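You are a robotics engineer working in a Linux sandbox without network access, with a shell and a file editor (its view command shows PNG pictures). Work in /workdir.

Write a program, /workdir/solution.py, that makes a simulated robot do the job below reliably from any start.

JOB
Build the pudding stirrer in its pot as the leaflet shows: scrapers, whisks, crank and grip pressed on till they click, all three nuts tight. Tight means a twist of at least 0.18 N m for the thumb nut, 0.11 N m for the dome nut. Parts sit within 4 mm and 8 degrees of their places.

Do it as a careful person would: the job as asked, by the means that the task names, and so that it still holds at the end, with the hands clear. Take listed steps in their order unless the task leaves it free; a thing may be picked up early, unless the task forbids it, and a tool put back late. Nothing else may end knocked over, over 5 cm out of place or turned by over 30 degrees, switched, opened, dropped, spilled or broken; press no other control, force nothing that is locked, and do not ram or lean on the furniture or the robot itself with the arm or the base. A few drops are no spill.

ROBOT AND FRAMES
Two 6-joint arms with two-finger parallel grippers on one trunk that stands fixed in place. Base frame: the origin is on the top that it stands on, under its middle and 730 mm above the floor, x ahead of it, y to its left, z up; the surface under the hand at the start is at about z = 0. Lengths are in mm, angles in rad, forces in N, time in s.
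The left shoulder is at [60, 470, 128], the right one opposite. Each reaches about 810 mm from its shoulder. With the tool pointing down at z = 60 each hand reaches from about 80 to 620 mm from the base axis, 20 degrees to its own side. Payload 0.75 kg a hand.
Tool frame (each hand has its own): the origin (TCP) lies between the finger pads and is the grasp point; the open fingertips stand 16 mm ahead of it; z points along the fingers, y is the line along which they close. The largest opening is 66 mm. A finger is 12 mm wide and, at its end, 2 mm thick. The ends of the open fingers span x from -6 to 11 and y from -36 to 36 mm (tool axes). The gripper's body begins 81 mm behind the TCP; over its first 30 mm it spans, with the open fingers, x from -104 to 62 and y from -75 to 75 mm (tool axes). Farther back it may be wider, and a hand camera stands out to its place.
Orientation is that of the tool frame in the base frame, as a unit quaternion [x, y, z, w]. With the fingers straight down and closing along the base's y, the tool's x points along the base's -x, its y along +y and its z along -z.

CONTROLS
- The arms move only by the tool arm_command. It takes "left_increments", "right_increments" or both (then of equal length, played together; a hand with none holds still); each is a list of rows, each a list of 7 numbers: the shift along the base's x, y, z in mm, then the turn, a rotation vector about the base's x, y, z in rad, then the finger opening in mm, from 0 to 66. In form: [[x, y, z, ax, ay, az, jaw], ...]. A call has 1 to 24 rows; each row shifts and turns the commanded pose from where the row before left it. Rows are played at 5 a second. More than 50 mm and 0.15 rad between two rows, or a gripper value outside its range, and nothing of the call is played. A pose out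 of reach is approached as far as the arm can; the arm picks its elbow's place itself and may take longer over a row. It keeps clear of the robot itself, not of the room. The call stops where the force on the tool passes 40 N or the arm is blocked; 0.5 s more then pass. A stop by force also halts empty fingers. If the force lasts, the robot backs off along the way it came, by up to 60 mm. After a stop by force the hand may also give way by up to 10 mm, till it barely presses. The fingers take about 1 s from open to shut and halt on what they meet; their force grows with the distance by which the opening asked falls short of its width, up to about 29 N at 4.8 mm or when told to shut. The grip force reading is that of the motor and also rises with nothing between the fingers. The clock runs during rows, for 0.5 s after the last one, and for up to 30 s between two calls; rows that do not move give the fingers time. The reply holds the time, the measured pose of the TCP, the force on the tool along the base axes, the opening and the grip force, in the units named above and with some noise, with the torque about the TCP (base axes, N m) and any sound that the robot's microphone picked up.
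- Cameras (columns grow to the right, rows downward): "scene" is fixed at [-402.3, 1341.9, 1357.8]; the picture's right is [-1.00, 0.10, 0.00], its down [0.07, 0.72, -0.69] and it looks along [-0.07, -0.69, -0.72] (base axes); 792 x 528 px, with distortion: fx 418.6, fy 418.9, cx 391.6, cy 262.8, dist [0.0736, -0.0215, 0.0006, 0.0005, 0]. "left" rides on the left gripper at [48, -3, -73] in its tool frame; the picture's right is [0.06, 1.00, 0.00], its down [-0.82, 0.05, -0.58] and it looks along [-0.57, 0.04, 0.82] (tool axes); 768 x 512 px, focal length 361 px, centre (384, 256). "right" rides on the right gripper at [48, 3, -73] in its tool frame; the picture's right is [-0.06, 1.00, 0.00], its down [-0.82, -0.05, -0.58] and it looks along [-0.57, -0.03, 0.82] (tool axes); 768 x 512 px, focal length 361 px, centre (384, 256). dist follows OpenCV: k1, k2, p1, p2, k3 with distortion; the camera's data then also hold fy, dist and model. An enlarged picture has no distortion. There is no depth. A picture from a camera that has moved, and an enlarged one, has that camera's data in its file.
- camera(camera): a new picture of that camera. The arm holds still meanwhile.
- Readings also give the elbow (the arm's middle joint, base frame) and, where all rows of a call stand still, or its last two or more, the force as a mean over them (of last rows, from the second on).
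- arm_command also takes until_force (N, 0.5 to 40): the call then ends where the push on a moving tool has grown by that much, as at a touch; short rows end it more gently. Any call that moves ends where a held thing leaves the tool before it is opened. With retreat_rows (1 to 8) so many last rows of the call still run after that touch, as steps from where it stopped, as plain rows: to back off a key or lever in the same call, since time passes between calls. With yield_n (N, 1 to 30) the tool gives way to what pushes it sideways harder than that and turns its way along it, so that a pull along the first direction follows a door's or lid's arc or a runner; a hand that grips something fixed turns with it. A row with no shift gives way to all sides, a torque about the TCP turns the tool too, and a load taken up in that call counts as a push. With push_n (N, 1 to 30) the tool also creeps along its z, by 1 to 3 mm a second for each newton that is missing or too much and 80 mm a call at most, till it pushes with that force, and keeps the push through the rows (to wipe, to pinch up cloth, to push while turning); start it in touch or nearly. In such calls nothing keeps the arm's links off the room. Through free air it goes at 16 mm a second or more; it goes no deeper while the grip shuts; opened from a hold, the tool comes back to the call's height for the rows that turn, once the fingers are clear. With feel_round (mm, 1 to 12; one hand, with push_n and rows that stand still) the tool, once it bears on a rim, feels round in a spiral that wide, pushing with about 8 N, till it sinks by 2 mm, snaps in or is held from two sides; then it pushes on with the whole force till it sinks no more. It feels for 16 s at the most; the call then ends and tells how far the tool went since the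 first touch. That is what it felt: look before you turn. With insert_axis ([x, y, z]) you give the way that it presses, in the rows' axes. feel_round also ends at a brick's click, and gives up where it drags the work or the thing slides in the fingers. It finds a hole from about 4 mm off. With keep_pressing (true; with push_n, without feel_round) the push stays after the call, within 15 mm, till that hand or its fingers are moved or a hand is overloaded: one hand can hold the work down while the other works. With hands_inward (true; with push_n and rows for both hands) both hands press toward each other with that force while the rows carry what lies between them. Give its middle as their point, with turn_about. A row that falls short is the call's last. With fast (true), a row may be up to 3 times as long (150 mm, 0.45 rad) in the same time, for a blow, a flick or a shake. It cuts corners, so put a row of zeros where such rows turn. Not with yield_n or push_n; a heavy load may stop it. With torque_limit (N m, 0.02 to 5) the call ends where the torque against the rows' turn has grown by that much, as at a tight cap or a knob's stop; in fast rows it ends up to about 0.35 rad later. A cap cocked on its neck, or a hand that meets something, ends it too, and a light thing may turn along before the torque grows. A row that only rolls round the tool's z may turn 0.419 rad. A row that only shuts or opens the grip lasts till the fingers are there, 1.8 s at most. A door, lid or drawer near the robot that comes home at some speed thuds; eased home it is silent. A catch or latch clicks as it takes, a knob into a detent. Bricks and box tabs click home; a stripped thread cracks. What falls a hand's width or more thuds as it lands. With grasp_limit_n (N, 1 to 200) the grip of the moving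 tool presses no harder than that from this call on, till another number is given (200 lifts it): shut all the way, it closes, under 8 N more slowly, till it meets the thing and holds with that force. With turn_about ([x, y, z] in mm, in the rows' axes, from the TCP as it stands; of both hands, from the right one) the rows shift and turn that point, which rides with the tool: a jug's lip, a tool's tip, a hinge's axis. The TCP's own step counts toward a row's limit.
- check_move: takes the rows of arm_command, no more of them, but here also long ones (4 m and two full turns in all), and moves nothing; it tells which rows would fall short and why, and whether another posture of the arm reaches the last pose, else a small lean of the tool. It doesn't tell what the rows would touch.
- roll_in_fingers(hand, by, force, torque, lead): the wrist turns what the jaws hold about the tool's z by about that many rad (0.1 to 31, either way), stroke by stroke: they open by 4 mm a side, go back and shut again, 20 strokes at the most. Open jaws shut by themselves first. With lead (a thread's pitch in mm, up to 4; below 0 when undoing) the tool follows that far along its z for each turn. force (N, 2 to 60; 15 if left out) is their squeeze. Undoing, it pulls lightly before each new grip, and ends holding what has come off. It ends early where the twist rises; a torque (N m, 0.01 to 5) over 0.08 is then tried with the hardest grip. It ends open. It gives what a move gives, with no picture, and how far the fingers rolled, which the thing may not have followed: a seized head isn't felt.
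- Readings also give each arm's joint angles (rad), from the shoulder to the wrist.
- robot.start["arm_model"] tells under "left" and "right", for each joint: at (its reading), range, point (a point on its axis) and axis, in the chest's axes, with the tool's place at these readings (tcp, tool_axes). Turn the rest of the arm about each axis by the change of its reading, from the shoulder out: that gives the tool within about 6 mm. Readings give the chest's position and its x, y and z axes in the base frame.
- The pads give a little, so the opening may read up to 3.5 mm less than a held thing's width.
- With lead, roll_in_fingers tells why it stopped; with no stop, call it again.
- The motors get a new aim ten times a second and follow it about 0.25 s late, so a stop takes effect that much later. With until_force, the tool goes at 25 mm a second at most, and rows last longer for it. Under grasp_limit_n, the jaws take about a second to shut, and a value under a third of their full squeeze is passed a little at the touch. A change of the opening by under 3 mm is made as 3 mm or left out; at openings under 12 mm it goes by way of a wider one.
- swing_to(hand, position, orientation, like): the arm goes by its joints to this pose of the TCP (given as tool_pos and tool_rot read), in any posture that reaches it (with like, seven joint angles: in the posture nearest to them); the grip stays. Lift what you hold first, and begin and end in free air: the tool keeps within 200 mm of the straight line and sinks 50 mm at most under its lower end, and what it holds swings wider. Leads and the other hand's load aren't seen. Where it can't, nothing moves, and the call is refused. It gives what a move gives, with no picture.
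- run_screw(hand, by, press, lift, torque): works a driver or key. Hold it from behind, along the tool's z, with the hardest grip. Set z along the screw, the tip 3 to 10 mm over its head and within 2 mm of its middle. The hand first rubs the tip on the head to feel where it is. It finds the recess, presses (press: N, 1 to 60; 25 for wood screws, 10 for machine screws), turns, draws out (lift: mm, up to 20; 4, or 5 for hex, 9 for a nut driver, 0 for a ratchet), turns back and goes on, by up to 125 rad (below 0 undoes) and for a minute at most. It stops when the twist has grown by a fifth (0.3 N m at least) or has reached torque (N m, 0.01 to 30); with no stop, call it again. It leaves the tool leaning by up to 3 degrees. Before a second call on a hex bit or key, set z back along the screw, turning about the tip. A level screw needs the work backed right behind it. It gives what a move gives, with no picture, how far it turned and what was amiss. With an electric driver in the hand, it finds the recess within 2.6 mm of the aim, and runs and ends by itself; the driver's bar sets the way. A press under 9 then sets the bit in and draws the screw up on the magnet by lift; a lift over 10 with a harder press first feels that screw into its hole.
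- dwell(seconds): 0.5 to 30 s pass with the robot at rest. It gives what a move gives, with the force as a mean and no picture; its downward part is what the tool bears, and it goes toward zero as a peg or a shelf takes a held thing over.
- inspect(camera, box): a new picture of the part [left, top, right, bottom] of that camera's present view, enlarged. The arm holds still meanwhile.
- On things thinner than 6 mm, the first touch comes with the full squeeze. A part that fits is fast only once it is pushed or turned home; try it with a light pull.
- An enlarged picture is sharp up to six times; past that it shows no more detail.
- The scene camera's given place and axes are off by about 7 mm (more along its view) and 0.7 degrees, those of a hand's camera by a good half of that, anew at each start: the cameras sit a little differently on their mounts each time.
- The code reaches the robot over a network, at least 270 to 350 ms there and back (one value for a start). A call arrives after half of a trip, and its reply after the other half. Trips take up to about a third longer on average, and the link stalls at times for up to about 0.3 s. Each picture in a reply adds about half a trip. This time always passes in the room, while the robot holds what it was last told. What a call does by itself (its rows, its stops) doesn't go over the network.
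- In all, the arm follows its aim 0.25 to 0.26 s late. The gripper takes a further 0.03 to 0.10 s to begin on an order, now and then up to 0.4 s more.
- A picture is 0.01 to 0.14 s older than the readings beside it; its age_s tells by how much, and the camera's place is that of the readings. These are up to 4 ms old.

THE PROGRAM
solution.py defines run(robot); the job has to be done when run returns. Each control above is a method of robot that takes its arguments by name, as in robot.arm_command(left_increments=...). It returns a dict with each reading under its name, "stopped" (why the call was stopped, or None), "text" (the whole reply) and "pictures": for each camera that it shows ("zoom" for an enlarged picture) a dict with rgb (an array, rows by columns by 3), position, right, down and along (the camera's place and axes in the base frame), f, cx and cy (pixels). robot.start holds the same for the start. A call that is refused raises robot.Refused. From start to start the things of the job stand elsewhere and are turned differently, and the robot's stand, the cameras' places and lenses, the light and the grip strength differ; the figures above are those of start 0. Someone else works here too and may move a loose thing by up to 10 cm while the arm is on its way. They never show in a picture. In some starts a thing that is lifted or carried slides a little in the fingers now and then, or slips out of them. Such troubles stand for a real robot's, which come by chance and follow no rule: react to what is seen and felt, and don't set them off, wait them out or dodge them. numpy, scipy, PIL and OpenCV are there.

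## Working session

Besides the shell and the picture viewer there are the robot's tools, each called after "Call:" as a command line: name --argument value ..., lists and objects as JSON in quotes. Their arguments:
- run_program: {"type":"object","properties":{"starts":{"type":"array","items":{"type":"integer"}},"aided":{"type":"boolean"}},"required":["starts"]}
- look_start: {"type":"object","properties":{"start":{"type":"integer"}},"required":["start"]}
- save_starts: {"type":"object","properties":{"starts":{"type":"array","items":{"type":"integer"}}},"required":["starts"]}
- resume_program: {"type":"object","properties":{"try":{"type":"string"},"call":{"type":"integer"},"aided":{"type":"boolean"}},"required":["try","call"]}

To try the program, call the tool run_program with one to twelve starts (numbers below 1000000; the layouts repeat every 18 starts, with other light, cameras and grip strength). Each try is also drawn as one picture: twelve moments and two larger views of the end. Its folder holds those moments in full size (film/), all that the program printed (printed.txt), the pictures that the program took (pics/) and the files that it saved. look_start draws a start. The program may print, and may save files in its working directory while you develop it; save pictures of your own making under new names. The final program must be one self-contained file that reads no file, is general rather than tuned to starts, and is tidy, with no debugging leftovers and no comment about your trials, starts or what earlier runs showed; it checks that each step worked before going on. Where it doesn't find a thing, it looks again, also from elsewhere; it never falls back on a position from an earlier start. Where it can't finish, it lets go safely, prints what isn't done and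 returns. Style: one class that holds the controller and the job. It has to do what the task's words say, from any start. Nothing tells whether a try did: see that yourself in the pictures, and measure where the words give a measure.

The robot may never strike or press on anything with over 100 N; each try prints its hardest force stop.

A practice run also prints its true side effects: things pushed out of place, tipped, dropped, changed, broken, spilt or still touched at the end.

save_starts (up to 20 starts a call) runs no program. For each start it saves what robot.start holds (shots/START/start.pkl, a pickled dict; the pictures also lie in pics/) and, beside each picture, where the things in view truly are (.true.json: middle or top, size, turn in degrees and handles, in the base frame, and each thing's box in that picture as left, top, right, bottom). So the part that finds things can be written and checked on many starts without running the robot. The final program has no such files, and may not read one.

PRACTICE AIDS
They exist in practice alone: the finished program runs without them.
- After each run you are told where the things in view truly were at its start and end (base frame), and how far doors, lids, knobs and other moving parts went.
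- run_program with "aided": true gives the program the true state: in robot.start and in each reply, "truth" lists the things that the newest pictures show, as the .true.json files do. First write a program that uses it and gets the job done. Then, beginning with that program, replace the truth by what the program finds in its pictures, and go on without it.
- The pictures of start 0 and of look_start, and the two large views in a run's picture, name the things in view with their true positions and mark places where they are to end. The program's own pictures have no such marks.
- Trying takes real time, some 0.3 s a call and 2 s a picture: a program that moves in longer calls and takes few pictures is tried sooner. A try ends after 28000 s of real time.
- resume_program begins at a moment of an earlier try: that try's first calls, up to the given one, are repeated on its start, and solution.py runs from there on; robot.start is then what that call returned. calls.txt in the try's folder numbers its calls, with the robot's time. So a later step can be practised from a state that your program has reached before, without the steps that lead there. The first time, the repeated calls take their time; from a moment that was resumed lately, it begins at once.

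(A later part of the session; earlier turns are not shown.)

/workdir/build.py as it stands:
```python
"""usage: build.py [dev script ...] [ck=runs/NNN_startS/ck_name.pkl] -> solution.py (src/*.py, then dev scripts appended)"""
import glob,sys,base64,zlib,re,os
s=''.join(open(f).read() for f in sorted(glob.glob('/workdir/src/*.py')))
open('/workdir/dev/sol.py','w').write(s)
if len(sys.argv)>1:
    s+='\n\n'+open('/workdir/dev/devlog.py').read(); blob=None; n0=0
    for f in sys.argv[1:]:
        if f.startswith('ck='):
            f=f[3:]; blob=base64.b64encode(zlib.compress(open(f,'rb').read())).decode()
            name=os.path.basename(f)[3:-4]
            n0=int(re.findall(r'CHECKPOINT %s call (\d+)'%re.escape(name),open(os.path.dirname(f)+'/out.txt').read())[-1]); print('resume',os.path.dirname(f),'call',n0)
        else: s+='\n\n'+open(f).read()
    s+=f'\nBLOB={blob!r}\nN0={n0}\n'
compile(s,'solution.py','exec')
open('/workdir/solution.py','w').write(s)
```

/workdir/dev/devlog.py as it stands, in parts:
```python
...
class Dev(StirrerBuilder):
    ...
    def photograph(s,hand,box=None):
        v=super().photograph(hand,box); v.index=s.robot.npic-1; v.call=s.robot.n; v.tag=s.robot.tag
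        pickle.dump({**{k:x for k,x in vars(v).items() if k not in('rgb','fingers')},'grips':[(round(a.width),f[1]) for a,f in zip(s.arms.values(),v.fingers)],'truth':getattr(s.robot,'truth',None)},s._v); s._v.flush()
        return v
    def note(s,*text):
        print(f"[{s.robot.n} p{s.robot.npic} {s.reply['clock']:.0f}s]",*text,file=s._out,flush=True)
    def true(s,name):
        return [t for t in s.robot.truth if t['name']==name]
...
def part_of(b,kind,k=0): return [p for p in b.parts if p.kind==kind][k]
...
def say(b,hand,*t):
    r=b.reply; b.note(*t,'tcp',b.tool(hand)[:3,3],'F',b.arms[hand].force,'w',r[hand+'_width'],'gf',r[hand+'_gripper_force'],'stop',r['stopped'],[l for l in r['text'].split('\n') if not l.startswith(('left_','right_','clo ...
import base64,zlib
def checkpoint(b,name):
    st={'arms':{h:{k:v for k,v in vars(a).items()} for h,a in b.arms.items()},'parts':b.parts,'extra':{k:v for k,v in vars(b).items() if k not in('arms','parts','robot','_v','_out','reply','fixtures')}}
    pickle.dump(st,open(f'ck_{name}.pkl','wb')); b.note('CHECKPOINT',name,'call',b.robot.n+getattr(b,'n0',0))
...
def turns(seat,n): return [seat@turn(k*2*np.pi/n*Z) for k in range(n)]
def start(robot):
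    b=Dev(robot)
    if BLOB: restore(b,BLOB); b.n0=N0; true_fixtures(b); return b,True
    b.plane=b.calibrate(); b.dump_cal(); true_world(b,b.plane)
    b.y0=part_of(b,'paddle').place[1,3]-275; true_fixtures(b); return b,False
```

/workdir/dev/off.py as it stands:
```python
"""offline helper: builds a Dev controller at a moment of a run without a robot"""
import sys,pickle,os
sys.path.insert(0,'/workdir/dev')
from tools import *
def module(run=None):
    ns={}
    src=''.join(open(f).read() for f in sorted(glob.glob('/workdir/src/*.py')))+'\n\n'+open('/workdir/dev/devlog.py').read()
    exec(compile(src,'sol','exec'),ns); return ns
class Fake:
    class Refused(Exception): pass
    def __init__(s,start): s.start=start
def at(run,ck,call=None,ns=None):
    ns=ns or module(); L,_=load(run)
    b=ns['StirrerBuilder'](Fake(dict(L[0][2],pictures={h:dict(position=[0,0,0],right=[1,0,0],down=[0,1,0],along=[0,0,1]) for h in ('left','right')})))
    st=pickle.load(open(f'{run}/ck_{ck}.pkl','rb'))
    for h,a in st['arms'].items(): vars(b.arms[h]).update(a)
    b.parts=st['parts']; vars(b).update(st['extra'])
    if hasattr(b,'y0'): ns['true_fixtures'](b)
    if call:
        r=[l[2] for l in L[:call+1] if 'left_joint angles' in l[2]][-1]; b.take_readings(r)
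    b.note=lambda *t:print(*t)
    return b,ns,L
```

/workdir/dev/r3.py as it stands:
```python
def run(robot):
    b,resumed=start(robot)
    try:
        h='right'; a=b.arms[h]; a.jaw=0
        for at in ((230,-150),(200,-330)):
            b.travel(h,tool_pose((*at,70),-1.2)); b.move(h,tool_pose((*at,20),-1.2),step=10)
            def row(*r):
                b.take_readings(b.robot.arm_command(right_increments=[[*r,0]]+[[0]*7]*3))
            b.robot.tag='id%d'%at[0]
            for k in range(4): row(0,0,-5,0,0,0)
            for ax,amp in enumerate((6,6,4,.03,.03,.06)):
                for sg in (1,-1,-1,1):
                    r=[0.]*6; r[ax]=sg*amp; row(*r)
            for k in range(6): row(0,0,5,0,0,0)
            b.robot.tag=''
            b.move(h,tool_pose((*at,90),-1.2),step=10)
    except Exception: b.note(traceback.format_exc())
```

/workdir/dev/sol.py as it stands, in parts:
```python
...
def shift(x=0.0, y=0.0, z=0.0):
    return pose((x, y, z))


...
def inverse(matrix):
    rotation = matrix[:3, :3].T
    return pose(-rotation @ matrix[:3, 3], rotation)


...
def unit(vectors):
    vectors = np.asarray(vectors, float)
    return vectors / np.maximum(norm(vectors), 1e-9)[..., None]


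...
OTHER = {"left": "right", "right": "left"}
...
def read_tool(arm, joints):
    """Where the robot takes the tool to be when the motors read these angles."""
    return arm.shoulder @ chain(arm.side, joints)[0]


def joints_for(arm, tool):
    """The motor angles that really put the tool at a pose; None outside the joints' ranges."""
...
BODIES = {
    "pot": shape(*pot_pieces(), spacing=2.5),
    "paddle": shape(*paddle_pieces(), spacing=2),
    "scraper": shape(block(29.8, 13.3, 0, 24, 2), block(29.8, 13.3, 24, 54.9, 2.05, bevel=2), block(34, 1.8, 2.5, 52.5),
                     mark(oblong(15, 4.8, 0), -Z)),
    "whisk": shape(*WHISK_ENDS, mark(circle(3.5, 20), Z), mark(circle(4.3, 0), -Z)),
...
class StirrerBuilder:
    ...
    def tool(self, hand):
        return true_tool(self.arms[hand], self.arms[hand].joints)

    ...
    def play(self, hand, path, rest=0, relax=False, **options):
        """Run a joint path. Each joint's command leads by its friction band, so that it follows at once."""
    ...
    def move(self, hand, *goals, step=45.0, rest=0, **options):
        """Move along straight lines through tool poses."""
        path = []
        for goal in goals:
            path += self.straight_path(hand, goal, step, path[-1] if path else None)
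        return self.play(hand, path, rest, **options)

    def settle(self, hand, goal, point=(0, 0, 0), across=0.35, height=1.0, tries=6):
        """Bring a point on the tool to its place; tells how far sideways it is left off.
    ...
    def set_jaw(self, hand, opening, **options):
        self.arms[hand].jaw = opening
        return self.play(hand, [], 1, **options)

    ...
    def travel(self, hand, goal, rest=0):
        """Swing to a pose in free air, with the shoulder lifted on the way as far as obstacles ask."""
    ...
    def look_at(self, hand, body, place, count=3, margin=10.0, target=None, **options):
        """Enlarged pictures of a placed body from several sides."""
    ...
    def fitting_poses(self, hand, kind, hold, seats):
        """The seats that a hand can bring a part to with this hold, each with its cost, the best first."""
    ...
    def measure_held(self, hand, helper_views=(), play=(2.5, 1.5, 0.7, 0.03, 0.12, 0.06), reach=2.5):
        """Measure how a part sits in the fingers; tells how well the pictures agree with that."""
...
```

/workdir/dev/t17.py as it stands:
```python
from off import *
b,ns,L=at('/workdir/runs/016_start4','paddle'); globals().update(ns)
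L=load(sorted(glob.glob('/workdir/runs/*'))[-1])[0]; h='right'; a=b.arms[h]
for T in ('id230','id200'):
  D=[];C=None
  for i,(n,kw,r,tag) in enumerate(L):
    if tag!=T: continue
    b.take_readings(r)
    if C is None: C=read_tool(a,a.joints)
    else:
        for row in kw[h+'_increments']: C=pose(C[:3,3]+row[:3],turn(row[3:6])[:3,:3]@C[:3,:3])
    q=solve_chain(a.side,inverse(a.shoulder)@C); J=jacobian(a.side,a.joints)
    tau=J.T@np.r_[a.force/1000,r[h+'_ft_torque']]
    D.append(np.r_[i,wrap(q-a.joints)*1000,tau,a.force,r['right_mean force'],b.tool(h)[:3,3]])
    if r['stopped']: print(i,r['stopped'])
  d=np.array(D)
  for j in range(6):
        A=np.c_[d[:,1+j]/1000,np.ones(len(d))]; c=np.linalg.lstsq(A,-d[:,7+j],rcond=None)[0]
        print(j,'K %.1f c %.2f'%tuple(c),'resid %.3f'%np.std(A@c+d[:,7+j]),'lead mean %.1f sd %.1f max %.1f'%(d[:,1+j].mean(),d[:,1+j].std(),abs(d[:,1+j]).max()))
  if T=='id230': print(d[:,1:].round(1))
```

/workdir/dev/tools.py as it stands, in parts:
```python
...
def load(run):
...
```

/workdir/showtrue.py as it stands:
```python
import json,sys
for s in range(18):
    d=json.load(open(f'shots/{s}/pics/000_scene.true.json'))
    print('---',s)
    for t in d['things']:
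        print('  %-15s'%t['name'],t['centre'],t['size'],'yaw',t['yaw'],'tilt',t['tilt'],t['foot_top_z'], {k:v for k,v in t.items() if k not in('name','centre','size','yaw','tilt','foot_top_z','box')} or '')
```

```bash
cd /workdir && sed -i 's/((230,-150),(200,-330))/((400,-70),(401,-20))/; s/for k in range(4): row(0,0,-5,0,0,0)/for k in range(4): row(0,0,-3.5,0,0,0)/; s/(6,6,4,.03,.03,.06)/(5,5,3,.02,.02,.05)/' dev/r3.py && sed -i "s/('id230','id200')/('id400','id401')/; s/T=='id230'/T=='id400'/; s/r\['right_mean force'\],//" dev/t17.py && python3 build.py dev/r3.py ck=runs/016_start4/ck_paddle.pkl
```

```text
resume runs/016_start4 call 122
```

Call:
resume_program --try "016_start4" --call 122 --aided true

```text
start 4: the program ran to its end; ended at 402 s after 74 calls; force stops 0; side effects: none; picture: runs/019_start4/film.png
truly, at the start (base frame, mm): stirring pot middle [365.0, 15.0, 52.0], turned -90.0 degrees; stirrer paddle middle [435.0, 290.0, 71.0], turned -45.0 degrees; half lid middle [418.0, -277.0, 22.0], turned 1.0 degrees; half lid middle [409.0, -420.0, 22.0], turned -36.0 degrees; wooden bridge middle [363.0, -194.0, 24.0], turned 1.0 degrees; shaft bush middle [283.0, -473.0, 11.0], turned 106.0 degrees; pot scraper middle [257.0, 437.0, 17.0], turned -4.0 degrees; whisk cage middle [290.0, 349.0, 27.0], turned 33.0 degrees; thumb nut middle [330.0, 230.0, 17.0], turned -90.0 degrees; pot scraper middle [210.0, 171.0, 14.0], turned 178.0 degrees; whisk cage middle [314.0, 475.0, 17.0], turned 62.0 degrees; thumb nut middle [151.0, 200.0, 7.0], turned -124.0 degrees; stirrer crank middle [294.0, -292.0, 27.0], turned -89.0 degrees; dome nut middle [173.0, -413.0, 10.0], turned -164.0 degrees; wooden grip middle [115.0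, -254.0, 12.0], turned -160.0 degrees; bridge board middle [364.0, -294.0, 9.0], turned -89.0 degrees
truly, at the end (base frame, mm): stirring pot middle [205.0, -3.0, 52.0], turned -89.0 degrees; stirrer paddle middle [204.0, -5.0, 66.0], turned -90.0 degrees; half lid middle [418.0, -277.0, 22.0], turned 1.0 degrees; half lid middle [409.0, -420.0, 22.0], turned -36.0 degrees; wooden bridge middle [363.0, -194.0, 24.0], turned 1.0 degrees; shaft bush middle [283.0, -473.0, 11.0], turned 106.0 degrees; pot scraper middle [257.0, 437.0, 17.0], turned -4.0 degrees; whisk cage middle [309.0, 347.0, 27.0], turned -7.0 degrees; thumb nut middle [330.0, 230.0, 17.0], turned -90.0 degrees; pot scraper middle [210.0, 171.0, 14.0], turned 178.0 degrees; whisk cage middle [314.0, 475.0, 17.0], turned 62.0 degrees; thumb nut middle [151.0, 200.0, 7.0], turned -124.0 degrees; stirrer crank middle [294.0, -292.0, 27.0], turned -89.0 degrees; dome nut middle [173.0, -413.0, 10.0], turned -164.0 degrees; wooden grip middle [115.0, -254.0, 12.0], turned -160.0 degrees; stirrer leaflet middle [637.0, 15.0, 133.0], turned -90.0 degrees
```

```bash
cd /workdir/dev && python3 t17.py
```

```text
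0 K 52.7 c -0.09 resid 0.328 lead mean 0.8 sd 2.6 max 7.8
1 K 184.3 c 3.35 resid 1.921 lead mean 4.9 sd 12.3 max 32.4
2 K 232.1 c 0.06 resid 1.915 lead mean 3.3 sd 5.9 max 15.8
3 K 7.0 c 0.07 resid 0.115 lead mean -2.1 sd 3.2 max 13.3
4 K 4.8 c -1.21 resid 1.227 lead mean -2.6 sd 5.8 max 18.0
5 K 1.4 c -0.01 resid 0.037 lead mean -0.8 sd 3.8 max 10.8
[[  0.    0.    0.    0.    0.    0.    0.1  -0.7   0.6  -0.1   0.9  -0.   -2.5  -2.8   2.3 398.2 -71.2  15.9]
 [  0.3  -2.4   4.3  -1.    2.1   0.5   0.3  -1.   -0.5   0.    0.2  -0.   -0.4   0.3   2.2 399.2 -70.1  12.3]
 [  0.3   2.    7.2  -0.9  -4.    1.4   0.3  -5.8  -3.   -0.1   0.2  -0.   -0.4   0.4  11.5 399.3 -70.1  12. ]
 [  0.2   8.8   6.8  -1.5  -7.7   3.    0.5  -7.1  -3.9  -0.1   0.2  -0.   -0.4   1.1  14.  399.2 -70.1  11.9]
 [ -7.1  17.7  -9.8  -1.2  -3.9  -6.2   0.   -5.8   1.2  -0.    3.6  -0.  -12.  -14.1  14.8 399.3 -70.1  11.9]
 [  0.6   8.7   7.   -1.8  -7.6   3.2  -0.   -8.5  -4.2  -0.3   0.5  -0.   -0.7  -0.9  17.  399.4 -70.1  11.9]
 [  7.8   6.1  12.   -1.9   1.4   4.7  -0.1  -7.8  -5.6  -0.2  -1.1   0.    4.1   4.8  13.8 399.2 -70.2  12. ]
 [  0.3  12.6  -0.4  -1.5   0.9  -4.2   0.   -4.6   0.4   0.    2.3   0.   -8.   -9.2  11.1 399.3 -70.1  11.9]
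 [  6.4  16.7  -7.9  -1.3  -8.2   0.6  -0.7  -4.7   1.9  -0.2   3.7   0.  -11.2 -15.2  12.8 399.5 -70.   11.9]
 [  0.6   8.7   7.   -1.8  -7.6  -3.9   0.   -7.3  -3.9  -0.2   0.2   0.1   0.1   0.5  14.3 399.4 -70.1  11.9]
 [ -5.8   6.   12.2  -1.8   3.9  -5.2   1.2  -6.9  -5.8   0.1  -1.6   0.    3.7   8.1  11.7 399.1 -70.2  12. ]
 [  0.4  15.3  -5.3  -1.6   6.4  -0.4  -0.4  -4.5  -0.   -0.2   1.9   0.   -6.2  -8.3  10.4 399.2 -70.2  11.9]
 [  0.6   6.8   0.2  -1.4   3.9  -1.5  -0.3  -2.5   0.9  -0.1   1.8   0.   -6.   -8.    6.5 399.4 -70.1  12. ]
 [  0.6  10.3   4.1  -1.7  -4.3  -0.6   0.   -4.8  -0.4  -0.    1.8   0.   -6.2  -7.2  10.8 399.4 -70.2  12. ]
 [  0.5  14.5   7.   -2.  -11.5   0.2  -0.   -8.2  -2.3  -0.1   1.9   0.1  -5.6  -6.4  17.7 399.3 -70.2  12. ]
 [  0.6  10.    4.8  -1.7  -5.2  -0.6  -0.5  -5.1   0.4  -0.2   2.5   0.   -8.  -10.8  12.2 399.4 -70.1  12. ]
 [  0.9   7.   10.2  -3.  -13.1   1.8   0.3  -7.7  -3.9  -0.2   0.4  -0.   -0.7   0.   15.4 399.4 -70.3  12.1]
 [  1.8  14.6  -3.4  -5.4   3.9   1.4  -0.   -3.8   0.6   0.1   2.1   0.1  -7.4  -8.7   9.4 399.3 -70.2  12.1]
 [  4.2  16.4  -5.7 -11.6   8.2   2.9  -0.1  -4.7   0.    0.2   2.1   0.1  -7.2  -8.6  10.9 399.3 -70.   12.2]
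 [  0.5   4.3  15.8  -1.9 -18.   -1.1   0.   -6.   -1.8  -0.2   1.3   0.   -3.8  -4.3  12.8 399.4 -70.   12.1]
 [  1.1  12.2   0.   -0.8  -0.1  -2.6  -0.1  -4.3   0.7  -0.1   2.4  -0.   -8.1  -9.8  10.5 399.6 -70.2  12.2]
 [  4.9   9.1   6.9 -13.3  -7.9   6.4   0.4  -7.7  -4.1   0.    0.2   0.   -0.4   0.8  15.2 399.4 -70.2  12.1]
 [  2.4  11.1   4.7  -9.3  -5.8   4.9   0.2  -7.5  -4.3  -0.1  -0.    0.    0.5   1.4  14.5 399.  -70.2  12.1]
 [ -0.5  14.1  -2.1   0.5   2.5  -2.7  -0.4  -4.1   0.2  -0.2   1.9   0.   -6.2  -8.4   9.6 399.2 -70.1  12.2]
 [ -0.9  10.4   4.8   1.   -6.  -10.8   0.6  -5.4  -2.2   0.1   0.7   0.   -2.6  -1.1  11.1 399.1 -70.1  12.2]
 [  0.3  14.   -1.9  -1.4   2.3   4.   -0.   -4.1   0.4  -0.2   2.1  -0.1  -7.1  -8.6   9.8 399.3 -70.1  12.2]
 [  1.   11.9   1.7  -2.1   0.    3.7  -0.3  -4.1   0.3  -0.1   2.    0.   -6.7  -8.8   9.8 399.6 -70.   12.1]
 [  0.4   7.1  10.7  -1.2 -10.8  -7.6   0.3  -4.5   0.7   0.1   2.6   0.1  -9.3  -9.9  11.2 399.5 -69.9  12.1]
 [  0.2  -1.4   9.2  -0.5  -3.3  -5.4  -0.6  -1.4   1.8  -0.1   2.    0.   -6.4  -9.1   4.7 399.6 -69.8  12.2]
 [  0.6  -9.3   6.2  -0.4  -0.3  -3.8   0.    0.4   2.6   0.1   1.9  -0.   -6.7  -7.9   1.  398.9 -70.8  12.2]
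 [  0.8 -15.8   0.3  -0.1   2.2  -2.9   0.1   0.9   1.8   0.1   1.    0.   -4.1  -4.7  -0.7 397.7 -72.3  12.2]
 [  0.9 -22.3   3.7   0.2  -1.2  -2.5  -0.1   1.4   1.7   0.    0.7   0.   -2.6  -3.5  -2.2 397.5 -72.5  14.7]
 [  1.  -27.3   4.    1.2  -0.9  -2.9   0.2   1.7   1.1   0.    0.   -0.   -0.9  -0.8  -3.4 397.5 -72.8  17.2]
 [  1.2 -32.4  -1.    1.3   0.9  -2.2   0.4   1.6   0.1   0.1  -0.7  -0.    1.5   2.8  -3.9 396.6 -74.   18.1]]
0 K 22.5 c -0.12 resid 0.379 lead mean 0.9 sd 2.3 max 8.3
1 K 169.3 c 3.47 resid 2.491 lead mean 2.6 sd 9.3 max 23.4
2 K 203.6 c 1.18 resid 2.033 lead mean 2.0 sd 8.7 max 17.5
3 K 22.3 c 0.08 resid 0.131 lead mean -1.7 sd 2.1 max 6.8
4 K 9.7 c -0.46 resid 1.643 lead mean -2.3 sd 8.1 max 17.1
5 K 3.9 c -0.01 resid 0.029 lead mean -0.2 sd 4.6 max 10.1
```

```bash
cd /workdir && python3 - <<'E'
s=open('dev/devlog.py').read()
s=s.replace("""[l for l in r['text'].split('\\n') if not l.startswith(('left_','right_','clock','chest','truth'))][:4])""","""[l for l in r['text'].split('\\n') if not l.startswith(('left_','right_','clock','chest','truth')) and 'joints allow' not in l][:4])""")
s+='''
def hover(b,h,seat,entry,off=(0,0),helper=True):
    a=b.arms[h]; part=a.held; body=BODIES[part.kind]; o=OTHER[h]
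    up=shift(off[0],off[1],entry+4)@seat
    b.travel(h,shift(z=25)@up@inverse(a.hold),rest=2)
    part.place=b.tool(h)@a.hold
    own=unit(part.place[:3,3]-(b.tool(h)@a.mount)[:3,3]); b.arms[o].jaw=66
    V=b.look_at(o,body,part.place,1,slopes=(30,42),used=[own]) if helper else []
    b.measure_held(h,V,play=(2,2,2,.1,.1,.1))
    gap=b.settle(h,up@inverse(a.hold),a.hold[:3,3],across=.5,tries=8); say(b,h,'hover gap %.2f'%gap)
def rel(b,h,seat): return (inverse(seat)@b.tool(h)@b.arms[h].hold)[:3,3]
def release(b,h,extra=10):
    a=b.arms[h]; a.held.place=b.tool(h)@a.hold; b.set_jaw(h,a.width+extra); a.held=None
    b.move(h,shift(z=50)@b.tool(h),step=8); a.jaw=66
def down_axis(b,h):
    a=b.arms[h]; return unit(read_tool(a,joints_for(a,shift(z=-10)@b.tool(h)))[:3,3]-read_tool(a,a.joints)[:3,3]).tolist()
def tr(b,h,name):
    b.photograph(h); b.note('   truth',[(t['centre'],t['yaw'],t['tilt']) for t in b.true(name)])
'''
open('dev/devlog.py','w').write(s)
E
cat > dev/r3.py <<'E'
def run(robot):
    b,resumed=start(robot)
    try:
        h='right'; a=b.arms[h]; pad=part_of(b,'paddle'); kind='scraper'
        seat=b.fitting_poses(h,kind,a.hold,turns(pad.place@shift(60,0,5),2))[0][1]
        say(b,h,'start',rel(b,h,seat),down_axis(b,h))
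        b.play(h,[],6,push_n=25,feel_round=3,insert_axis=down_axis(b,h)); say(b,h,'feel',rel(b,h,seat)); tr(b,h,'pot scraper')
        b.play(h,[],4); say(b,h,'rest',rel(b,h,seat))
        b.play(h,[],8,push_n=30,insert_axis=down_axis(b,h)); say(b,h,'push',rel(b,h,seat)); tr(b,h,'pot scraper')
        b.play(h,[],4); say(b,h,'rest',rel(b,h,seat))
        b.set_jaw(h,22); say(b,h,'open',rel(b,h,seat)); tr(b,h,'pot scraper')
    except Exception: b.note(traceback.format_exc())
E
python3 build.py dev/r3.py ck=runs/017_start4/ck_scraper0.pkl; grep -n "^16[0-4] " runs/017_start4/calls.txt
```

```text
resume runs/017_start4 call 162
160:160 355.5 s arm_command
161:161 357.5 s arm_command
162:162 359.5 s arm_command
163:163 361.4 s arm_command
164:164 363.8 s arm_command
```

Call:
resume_program --try "017_start4" --call 162 --aided true

```text
start 4: the program ran to its end; ended at 373 s after 8 calls; force stops 0; side effects: st pot is still touched; picture: runs/020_start4/film.png
truly, at the start (base frame, mm): stirring pot middle [365.0, 15.0, 52.0], turned -90.0 degrees; stirrer paddle middle [435.0, 290.0, 71.0], turned -45.0 degrees; half lid middle [418.0, -277.0, 22.0], turned 1.0 degrees; half lid middle [409.0, -420.0, 22.0], turned -36.0 degrees; wooden bridge middle [363.0, -194.0, 24.0], turned 1.0 degrees; shaft bush middle [283.0, -473.0, 11.0], turned 106.0 degrees; pot scraper middle [257.0, 437.0, 17.0], turned -4.0 degrees; whisk cage middle [290.0, 349.0, 27.0], turned 33.0 degrees; thumb nut middle [330.0, 230.0, 17.0], turned -90.0 degrees; pot scraper middle [210.0, 171.0, 14.0], turned 178.0 degrees; whisk cage middle [314.0, 475.0, 17.0], turned 62.0 degrees; thumb nut middle [151.0, 200.0, 7.0], turned -124.0 degrees; stirrer crank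 middle [294.0, -292.0, 27.0], turned -89.0 degrees; dome nut middle [173.0, -413.0, 10.0], turned -164.0 degrees; wooden grip middle [115.0, -254.0, 12.0], turned -160.0 degrees; bridge board middle [364.0, -294.0, 9.0], turned -89.0 degrees
truly, at the end (base frame, mm): stirring pot middle [205.0, -3.0, 52.0], turned -89.0 degrees; stirrer paddle middle [205.0, -3.0, 66.0], turned -89.0 degrees; half lid middle [418.0, -277.0, 22.0], turned 1.0 degrees; half lid middle [409.0, -420.0, 22.0], turned -36.0 degrees; wooden bridge middle [363.0, -194.0, 24.0], turned 1.0 degrees; shaft bush middle [283.0, -473.0, 11.0], turned 106.0 degrees; pot scraper middle [205.0, -63.0, 38.0], turned -90.0 degrees; whisk cage middle [309.0, 347.0, 27.0], turned -7.0 degrees; thumb nut middle [330.0, 230.0, 17.0], turned -90.0 degrees; pot scraper middle [210.0, 171.0, 14.0], turned 178.0 degrees; whisk cage middle [312.0, 480.0, 16.0], turned 161.0 degrees; thumb nut middle [151.0, 200.0, 7.0], turned -124.0 degrees; dome nut middle [173.0, -413.0, 10.0], turned -164.0 degrees; wooden grip middle [115.0, -254.0, 12.0], turned -160.0 degrees; bridge board middle [364.0, -294.0, 9.0], turned -89.0 degrees; paddle board middle [365.0, 310.0, 5.0], turned -90.0 degrees
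```

```bash
cd /workdir && cat $(ls -d runs/* | tail -1)/out.txt
```

```text
[0 p0 360s] start [ 0.47 -0.35 25.97] [-0.026048040182568694, 0.01899266947983508, -0.9994802539863792] tcp [202.85 -58.01  83.21] F [-0.2  1.   2.7] w 12.2 gf 33.4 stop None []
[1 p0 365s] feel [ 0.95 -1.05  0.45] tcp [201.86 -59.25  57.75] F [ 0.  -0.6 -0.2] w 12.2 gf 32.6 stop stopped in row 6 (right hand): it sank and bears again, or is held from two sides; the commanded pose is now the measured one ['the right tool went since the first touch: [-1.2, -1.8, -20.3]', 'heard: snap', 'stopped in row 6 (right hand): it sank and bears again, or is held from two sides; the commanded pose is now the measured one']
[2 p1 365s]    truth [([205.0, -65.0, 38.0], -90.0, 0), ([210.0, 171.0, 14.0], 178.0, 74)]
[3 p1 367s] rest [ 0.99 -0.96  0.51] tcp [201.89 -59.28  57.81] F [-0.7 -0.4  0. ] w 12.2 gf 32.6 stop None []
[4 p1 369s] push [-1.07 -0.36 -0.92] tcp [201.93 -58.21  56.44] F [ -4.6 -13.9  32.1] w 12.2 gf 33.0 stop None []
[5 p2 369s]    truth [([205.0, -64.0, 38.0], -90.0, 0), ([210.0, 171.0, 14.0], 178.0, 74)]
[6 p2 371s] rest [-2.01  0.24 -0.92] tcp [202.41 -57.44  56.44] F [ -4.4 -12.1  30.4] w 12.2 gf 33.2 stop None []
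[7 p2 372s] open [ -4.1    0.96 -13.67] tcp [203.07 -55.24  43.68] F [1.4 3.9 7.4] w 22.0 gf 0.0 stop None []
[8 p3 372s]    truth [([205.0, -63.0, 38.0], -90.0, 0), ([210.0, 171.0, 14.0], 178.0, 74)]
```

```bash
cd /workdir
python3 showtrue.py | head -60
```

```text
--- 0
  stirring pot    [405.0, 119.0, 52.0] [272.0, 170.0, 103.0] yaw -88.0 tilt 0 [0.0, 103.0] 
  stirrer paddle  [435.0, 390.0, 71.0] [154.0, 154.0, 122.0] yaw -45.0 tilt 0 [10.0, 132.0] 
  half lid        [424.0, -177.0, 22.0] [168.0, 68.0, 24.0] yaw 0.0 tilt 0 [10.0, 35.0] 
  half lid        [494.0, -340.0, 21.0] [168.0, 68.0, 24.0] yaw 131.0 tilt 12 [-9.0, 51.0] 
  wooden bridge   [370.0, -92.0, 24.0] [240.0, 32.0, 12.0] yaw 0.0 tilt 0 [18.0, 30.0] 
  shaft bush      [314.0, -388.0, 11.0] [32.0, 30.0, 21.0] yaw -147.0 tilt 180 [0.0, 21.0] 
  pot scraper     [240.0, 444.0, 17.0] [30.0, 13.0, 55.0] yaw -31.0 tilt 90 [10.0, 23.0] 
  whisk cage      [330.0, 410.0, 41.0] [34.0, 34.0, 62.0] yaw -90.0 tilt 0 [10.0, 72.0] 
  thumb nut       [330.0, 330.0, 17.0] [27.0, 27.0, 14.0] yaw -90.0 tilt 0 [10.0, 24.0] 
  pot scraper     [227.0, 253.0, 7.0] [30.0, 13.0, 55.0] yaw -103.0 tilt 90 [0.0, 13.0] 
  whisk cage      [295.0, 540.0, 27.0] [34.0, 34.0, 62.0] yaw -5.0 tilt 90 [10.0, 44.0] 
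  thumb nut       [248.0, 306.0, 17.0] [27.0, 27.0, 14.0] yaw -25.0 tilt 0 [10.0, 24.0] 
  stirrer crank   [299.0, -190.0, 27.0] [80.0, 23.0, 34.0] yaw -90.0 tilt 0 [10.0, 44.0] 
  dome nut        [181.0, -313.0, 10.0] [26.0, 26.0, 20.0] yaw 26.0 tilt 0 [0.0, 20.0] 
  wooden grip     [379.0, -319.0, 22.0] [27.0, 27.0, 44.0] yaw 104.0 tilt 86 [2.0, 43.0] 
  bridge board    [369.0, -192.0, 9.0] [280.0, 310.0, 18.0] yaw -90.0 tilt 0 [0.0, 18.0] 
--- 1
  stirring pot    [365.0, 115.0, 52.0] [272.0, 170.0, 103.0] yaw -90.0 tilt 0 [0.0, 103.0] 
  stirrer paddle  [435.0, 390.0, 71.0] [154.0, 154.0, 122.0] yaw -45.0 tilt 0 [10.0, 132.0] 
  half lid        [414.0, -162.0, 22.0] [168.0, 68.0, 24.0] yaw 1.0 tilt 0 [10.0, 35.0] 
  half lid        [449.0, -313.0, 22.0] [168.0, 68.0, 24.0] yaw -82.0 tilt 0 [10.0, 35.0] 
  wooden bridge   [357.0, -78.0, 24.0] [240.0, 32.0, 12.0] yaw 1.0 tilt 0 [18.0, 30.0] 
  shaft bush      [279.0, -368.0, 11.0] [32.0, 30.0, 21.0] yaw -145.0 tilt 0 [0.0, 21.0] 
  pot scraper     [252.0, 476.0, 17.0] [30.0, 13.0, 55.0] yaw -36.0 tilt 90 [10.0, 23.0] 
  whisk cage      [330.0, 410.0, 41.0] [34.0, 34.0, 62.0] yaw -90.0 tilt 0 [10.0, 72.0] 
  thumb nut       [291.0, 342.0, 17.0] [27.0, 27.0, 14.0] yaw 35.0 tilt 0 [10.0, 24.0] 
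  pot scraper     [283.0, 299.0, 17.0] [30.0, 13.0, 55.0] yaw 156.0 tilt 90 [10.0, 23.0] 
  whisk cage      [324.0, 563.0, 17.0] [34.0, 34.0, 62.0] yaw 31.0 tilt 93 [-6.0, 40.0] 
  thumb nut       [160.0, 261.0, 7.0] [27.0, 27.0, 14.0] yaw -101.0 tilt 0 [0.0, 14.0] 
  stirrer crank   [289.0, -178.0, 27.0] [80.0, 23.0, 34.0] yaw -89.0 tilt 0 [10.0, 44.0] 
  dome nut        [169.0, -296.0, 10.0] [26.0, 26.0, 20.0] yaw 179.0 tilt 0 [0.0, 20.0] 
  wooden grip     [631.0, -236.0, 12.0] [27.0, 27.0, 44.0] yaw -21.0 tilt 86 [-8.0, 33.0] 
  bridge board    [359.0, -178.0, 9.0] [280.0, 310.0, 18.0] yaw -89.0 tilt 0 [0.0, 18.0] 
--- 2
  stirring pot    [365.0, -85.0, 52.0] [272.0, 170.0, 103.0] yaw -90.0 tilt 0 [0.0, 103.0] 
  stirrer paddle  [435.0, 190.0, 71.0] [154.0, 154.0, 122.0] yaw -45.0 tilt 0 [10.0, 132.0] 
  half lid        [420.0, -374.0, 22.0] [168.0, 68.0, 24.0] yaw 0.0 tilt 0 [10.0, 35.0] 
  half lid        [489.0, -479.0, 22.0] [168.0, 68.0, 24.0] yaw -174.0 tilt 0 [10.0, 35.0] 
  wooden bridge   [365.0, -290.0, 24.0] [240.0, 32.0, 12.0] yaw 0.0 tilt 0 [18.0, 30.0] 
  shaft bush      [360.0, -556.0, 11.0] [32.0, 30.0, 21.0] yaw -142.0 tilt 0 [0.0, 21.0] 
  pot scraper     [357.0, 384.0, 7.0] [30.0, 13.0, 55.0] yaw 65.0 tilt 90 [0.0, 13.0] 
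  whisk cage      [330.0, 210.0, 41.0] [34.0, 34.0, 62.0] yaw -90.0 tilt 0 [10.0, 72.0] 
  thumb nut       [330.0, 130.0, 17.0] [27.0, 27.0, 14.0] yaw -90.0 tilt 0 [10.0, 24.0] 
  pot scraper     [226.0, 55.0, 12.0] [30.0, 13.0, 55.0] yaw 161.0 tilt 80 [0.0, 24.0] 
  whisk cage      [151.0, 116.0, 17.0] [34.0, 34.0, 62.0] yaw -34.0 tilt 90 [0.0, 34.0] 
  stirrer crank   [295.0, -388.0, 27.0] [80.0, 23.0, 34.0] yaw -90.0 tilt 0 [10.0, 44.0] 
  dome nut        [440.0, -560.0, 10.0] [26.0, 26.0, 20.0] yaw 76.0 tilt 0 [0.0, 20.0] 
  wooden grip     [243.0, -498.0, 23.0] [27.0, 27.0, 44.0] yaw 119.0 tilt 86 [8.0, 38.0] 
  bridge board    [365.0, -390.0, 9.0] [280.0, 310.0, 18.0] yaw -90.0 tilt 0 [0.0, 18.0] 
  paddle board    [365.0, 210.0, 5.0] [260.0, 310.0, 10.0] yaw -90.0 tilt 0 [0.0, 10.0] 
--- 3
  stirring pot    [365.0, -35.0, 52.0] [272.0, 170.0, 103.0] yaw -90.0 tilt 0 [0.0, 103.0] 
  stirrer paddle  [435.0, 240.0, 71.0] [154.0, 154.0, 122.0] yaw -45.0 tilt 0 [10.0, 132.0] 
  half lid        [420.0, -324.0, 22.0] [168.0, 68.0, 24.0] yaw 0.0 tilt 0 [10.0, 35.0] 
  half lid        [420.0, -422.0, 22.0] [168.0, 68.0, 24.0] yaw 0.0 tilt 0 [10.0, 35.0] 
  wooden bridge   [365.0, -240.0, 24.0] [240.0, 32.0, 12.0] yaw 0.0 tilt 0 [18.0, 30.0] 
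  shaft bush      [335.0, -528.0, 11.0] [32.0, 30.0, 21.0] yaw -107.0 tilt 0 [0.0, 21.0] 
  pot scraper     [493.0, 58.0, 7.0] [30.0, 13.0, 55.0] yaw 112.0 tilt 90 [0.0, 13.0] 
  whisk cage      [330.0, 260.0, 41.0] [34.0, 34.0, 62.0] yaw -90.0 tilt 0 [10.0, 72.0] Traceback (most recent call last):
  File "/workdir/showtrue.py", line 6, in <module>
    print('  %-15s'%t['name'],t['centre'],t['size'],'yaw',t['yaw'],'tilt',t['tilt'],t['foot_top_z'], {k:v for k,v in t.items() if k not in('name','centre','size','yaw','tilt','foot_top_z','box')} or '')
    ~~~~~^^^^^^^^^^^^^^^^^^^^^^^^^^^^^^^^^^^^^^^^^^^^^^^^^^^^^^^^^^^^^^^^^^^^^^^^^^^^^^^^^^^^^^^^^^^^^^^^^^^^^^^^^^^^^^^^^^^^^^^^^^^^^^^^^^^^^^^^^^^^^^^^^^^^^^^^^^^^^^^^^^^^^^^^^^^^^^^^^^^^^^^^^^^^^^^^^
BrokenPipeError: [Errno 32] Broken pipe
```

```bash
cd /workdir && cat showtrue.py | head -5; cat > dev/t18.py <<'E'
import json,glob,numpy as np
from PIL import Image,ImageDraw
W=Image.new('RGB',(6*330,3*420),'white'); d=ImageDraw.Draw(W)
for s in range(18):
    T={}
    for f in glob.glob(f'/workdir/shots/{s}/**/*.true.json',recursive=True):
        j=json.load(open(f)); j=j if isinstance(j,list) else j.get('things',j)
        for t in j: T[(t['name'],tuple(t['centre']))]=t
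    ox,oy=(s%6)*330,(s//6)*420
    P=lambda x,y:(ox+x*.45,oy+210-y*.31*1.0) if 0 else (ox+20+x*.32,oy+210-y*.32)
    d.text((ox+5,oy+5),str(s),fill='black')
    for sy in (470,-470): d.ellipse([*P(60-555,sy+555),*P(60+555,sy-555)] if 0 else [*P(30,sy+30),*P(90,sy-30)],outline='gray')
    for (n,c),t in T.items():
        L,Wd=t['size'][:2]
        if 60<t['tilt']<120: Wd=t['size'][2]
        a=np.radians(t['yaw']); R=np.array([[np.cos(a),-np.sin(a)],[np.sin(a),np.cos(a)]])
        if 'board' in n: R=np.eye(2)
        if 'leaflet' in n: continue
        pts=[P(*(np.array(c[:2])+R@[x*L/2,y*Wd/2])) for x,y in((1,1),(-1,1),(-1,-1),(1,-1))]
        col={'pot scraper':'red','thumb nut':'orange','whisk cage':'blue','wooden grip':'brown','dome nut':'black','shaft bush':'green'}.get(n,'gray')
        d.polygon(pts,outline=col,fill=col if col!='gray' else None)
    d.ellipse([*P(205-85,85),*P(205+85,-85)],outline='cyan')
    far=[(n.split()[-1],round(min(np.hypot(c[0]-60,abs(c[1])-470),9999))) for (n,c) in T if 'board' not in n and 'leaflet' not in n and np.hypot(c[0]-60,abs(c[1])-470)>500]
    print(s,far,[(t['name'],t['tilt']) for t in T.values() if t['name'] in('thumb nut','half lid','stirrer crank','wooden bridge','stirrer paddle') and t['tilt']])
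W.save('/workdir/pics/m.png')
E
python3 dev/t18.py
```

```text
import json,sys
for s in range(18):
    d=json.load(open(f'shots/{s}/pics/000_scene.true.json'))
    print('---',s)
    for t in d['things']:
0 [] [('half lid', 12)]
1 [('grip', 617)] []
2 [] []
3 [('pot', 531), ('scraper', 598)] []
4 [('pot', 548)] []
5 [('nut', 586)] [('half lid', 14)]
6 [('pot', 509)] []
7 [] []
8 [('pot', 513)] []
9 [('pot', 576)] []
10 [('pot', 531)] []
11 [] [('half lid', 5)]
12 [('pot', 562), ('scraper', 547)] [('thumb nut', 29)]
13 [] []
14 [] [('half lid', 5)]
15 [('nut', 631)] []
16 [] [('half lid', 7)]
17 [] []
```

View /workdir/pics/m.png

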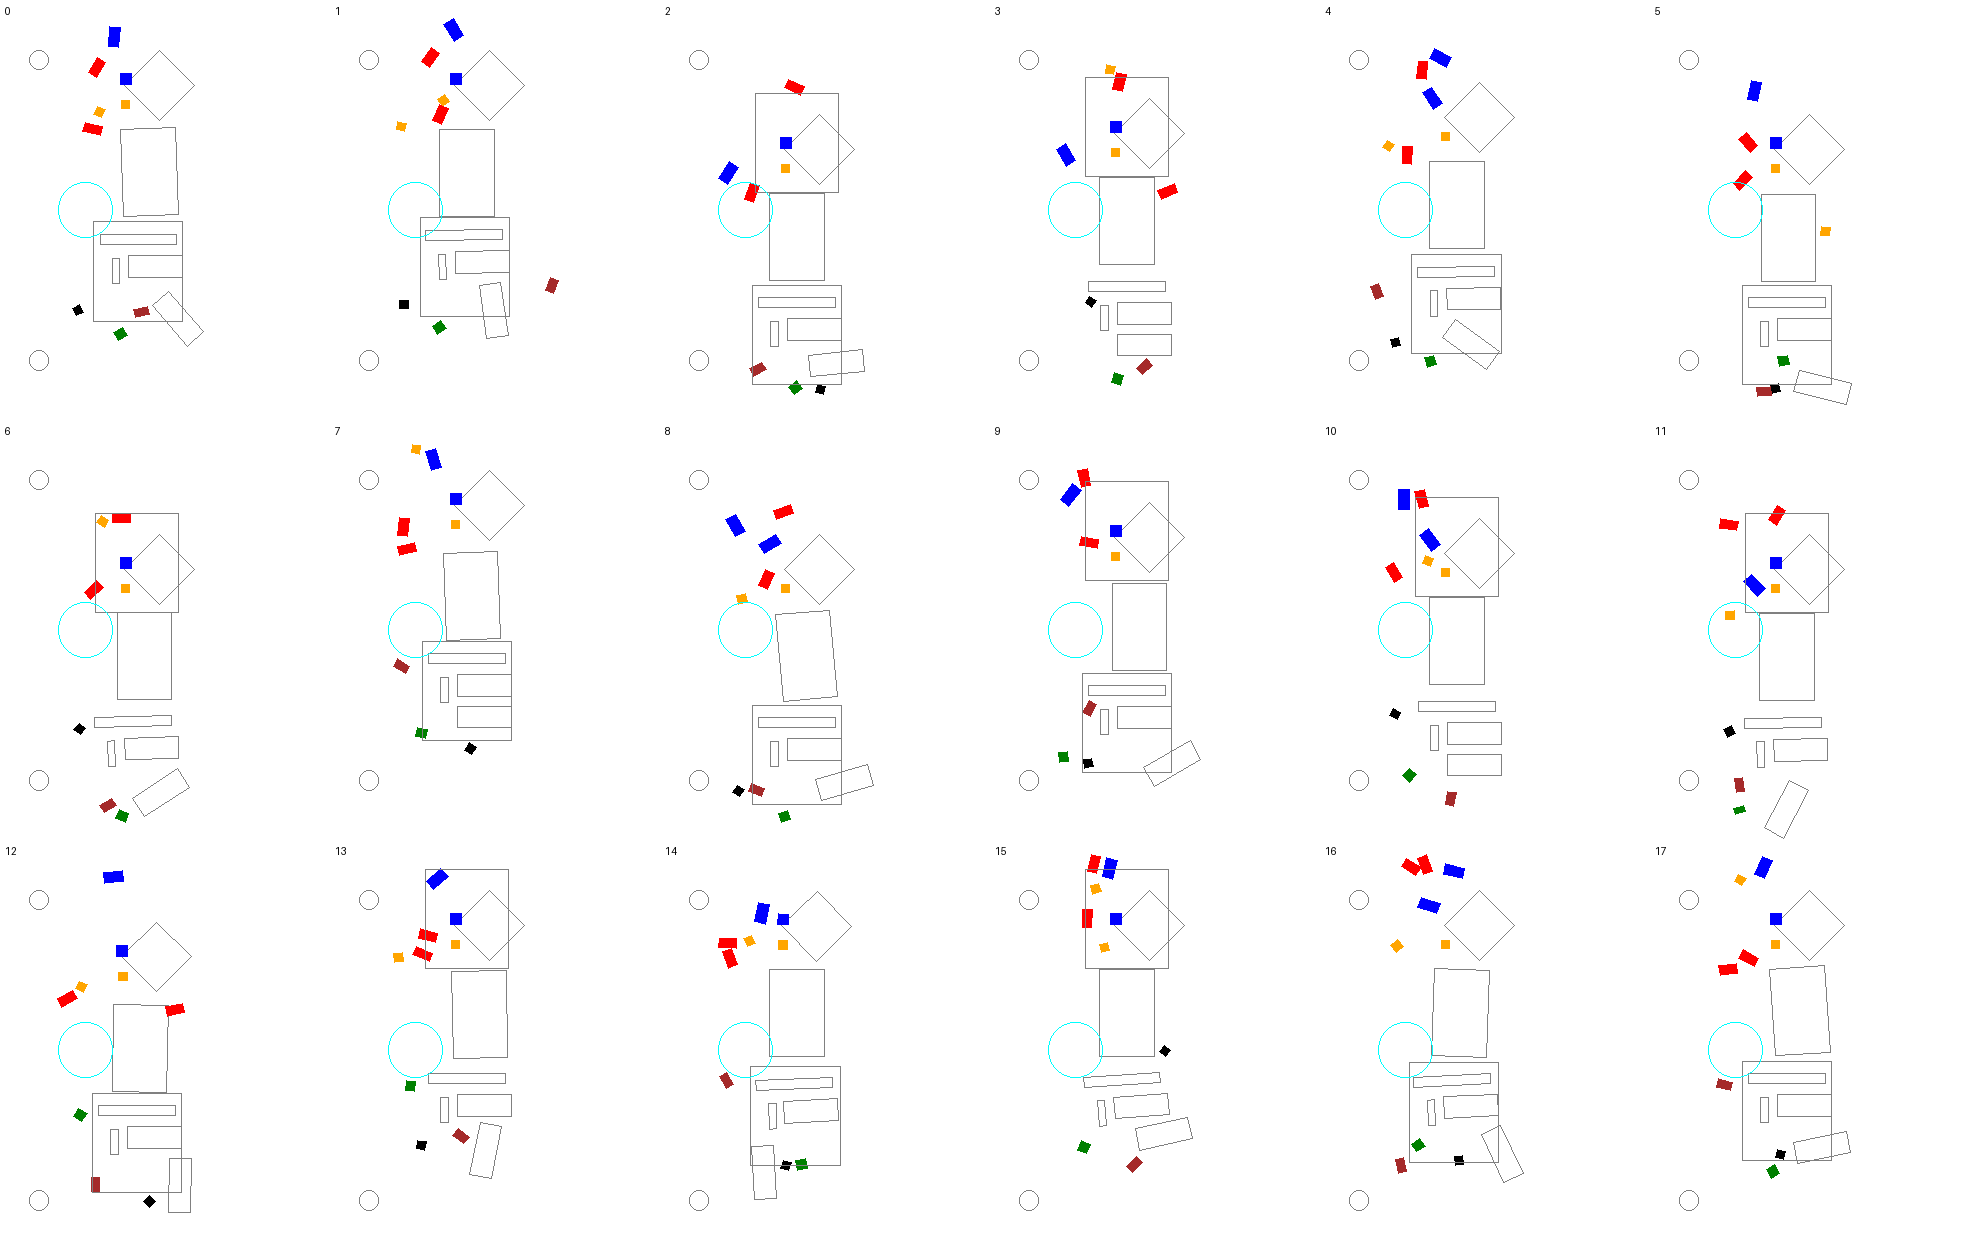

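```bash
cd /workdir && python3 -c "
from PIL import Image
im=Image.open('shots/2/pics/000_scene.png').crop((120,90,520,356)).resize((1200,798),Image.LANCZOS); im.save('pics/m.png')"
```

```text
(no output)
```

View /workdir/pics/m.png

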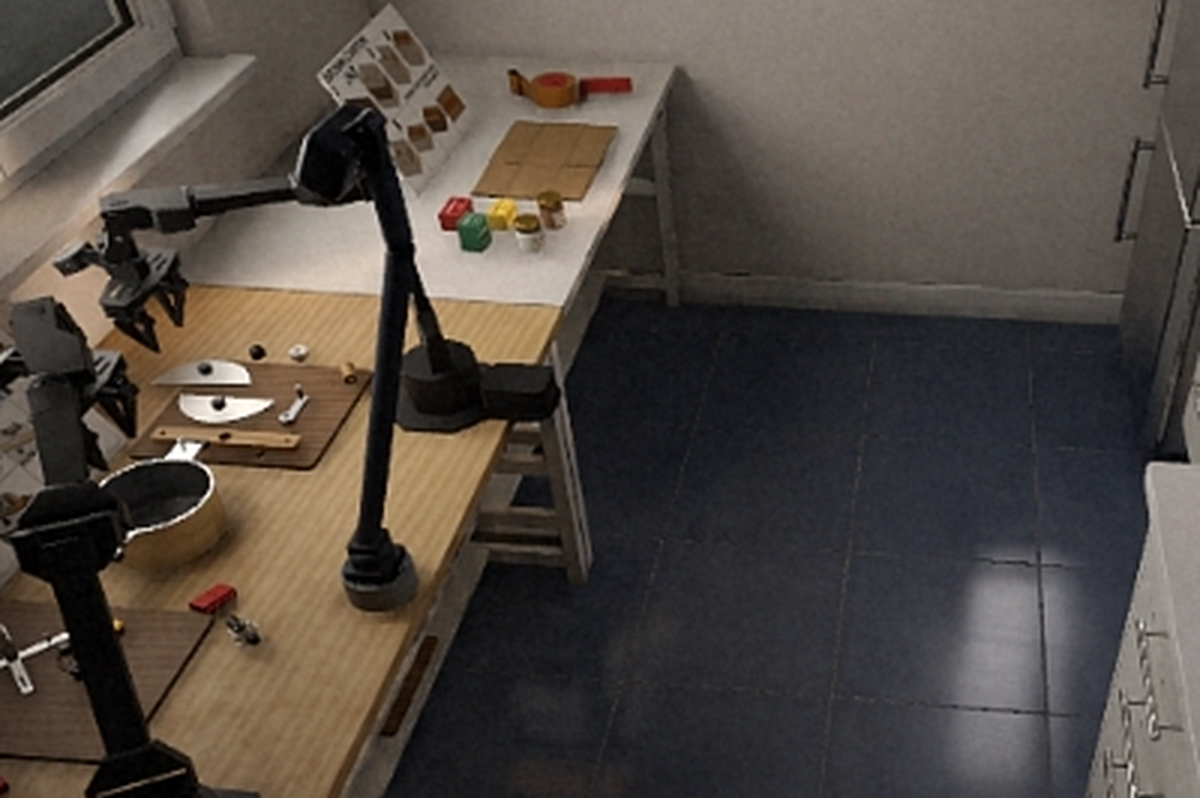

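```bash
cd /workdir && cat > dev/t19.py <<'E'
import json,numpy as np,cv2
from PIL import Image
ims=[]
for s in (2,0,7):
    c=json.load(open(f'/workdir/shots/{s}/pics/000_scene.json'))
    R=np.c_[c['right'],c['down'],c['along']]; K=np.array([[c['f'],0,c['cx']],[0,c.get('fy',c['f']),c['cy']],[0,0,1]])
    im=cv2.resize(np.array(Image.open(f'/workdir/shots/{s}/pics/000_scene.png').convert('RGB')),None,fx=4,fy=4,interpolation=cv2.INTER_CUBIC)
    im=((im/255)**.7*255).astype(np.uint8)
    def P(X): return cv2.projectPoints((np.array(X,float)-c['position'])@R,np.zeros(3),np.zeros(3),K,np.array(c['dist']))[0][:,0]*4
    a=np.linspace(0,6.3,30)
    for r,z in ((40,0),(20,100),(20,200),(20,300),(20,400),(20,500),(20,600)):
        cv2.polylines(im,[P(np.c_[r*np.cos(a),r*np.sin(a),a*0+z]).astype(np.int32)],False,(0,255,0))
    u,v=P([[0,0,250]])[0].astype(int); ims.append(im[max(v-450,0):v+350,u-250:u+250])
Image.fromarray(np.hstack([cv2.resize(m,(500,800)) for m in ims])).save('/workdir/pics/m.png')
E
python3 dev/t19.py
```

```text
(no output)
```

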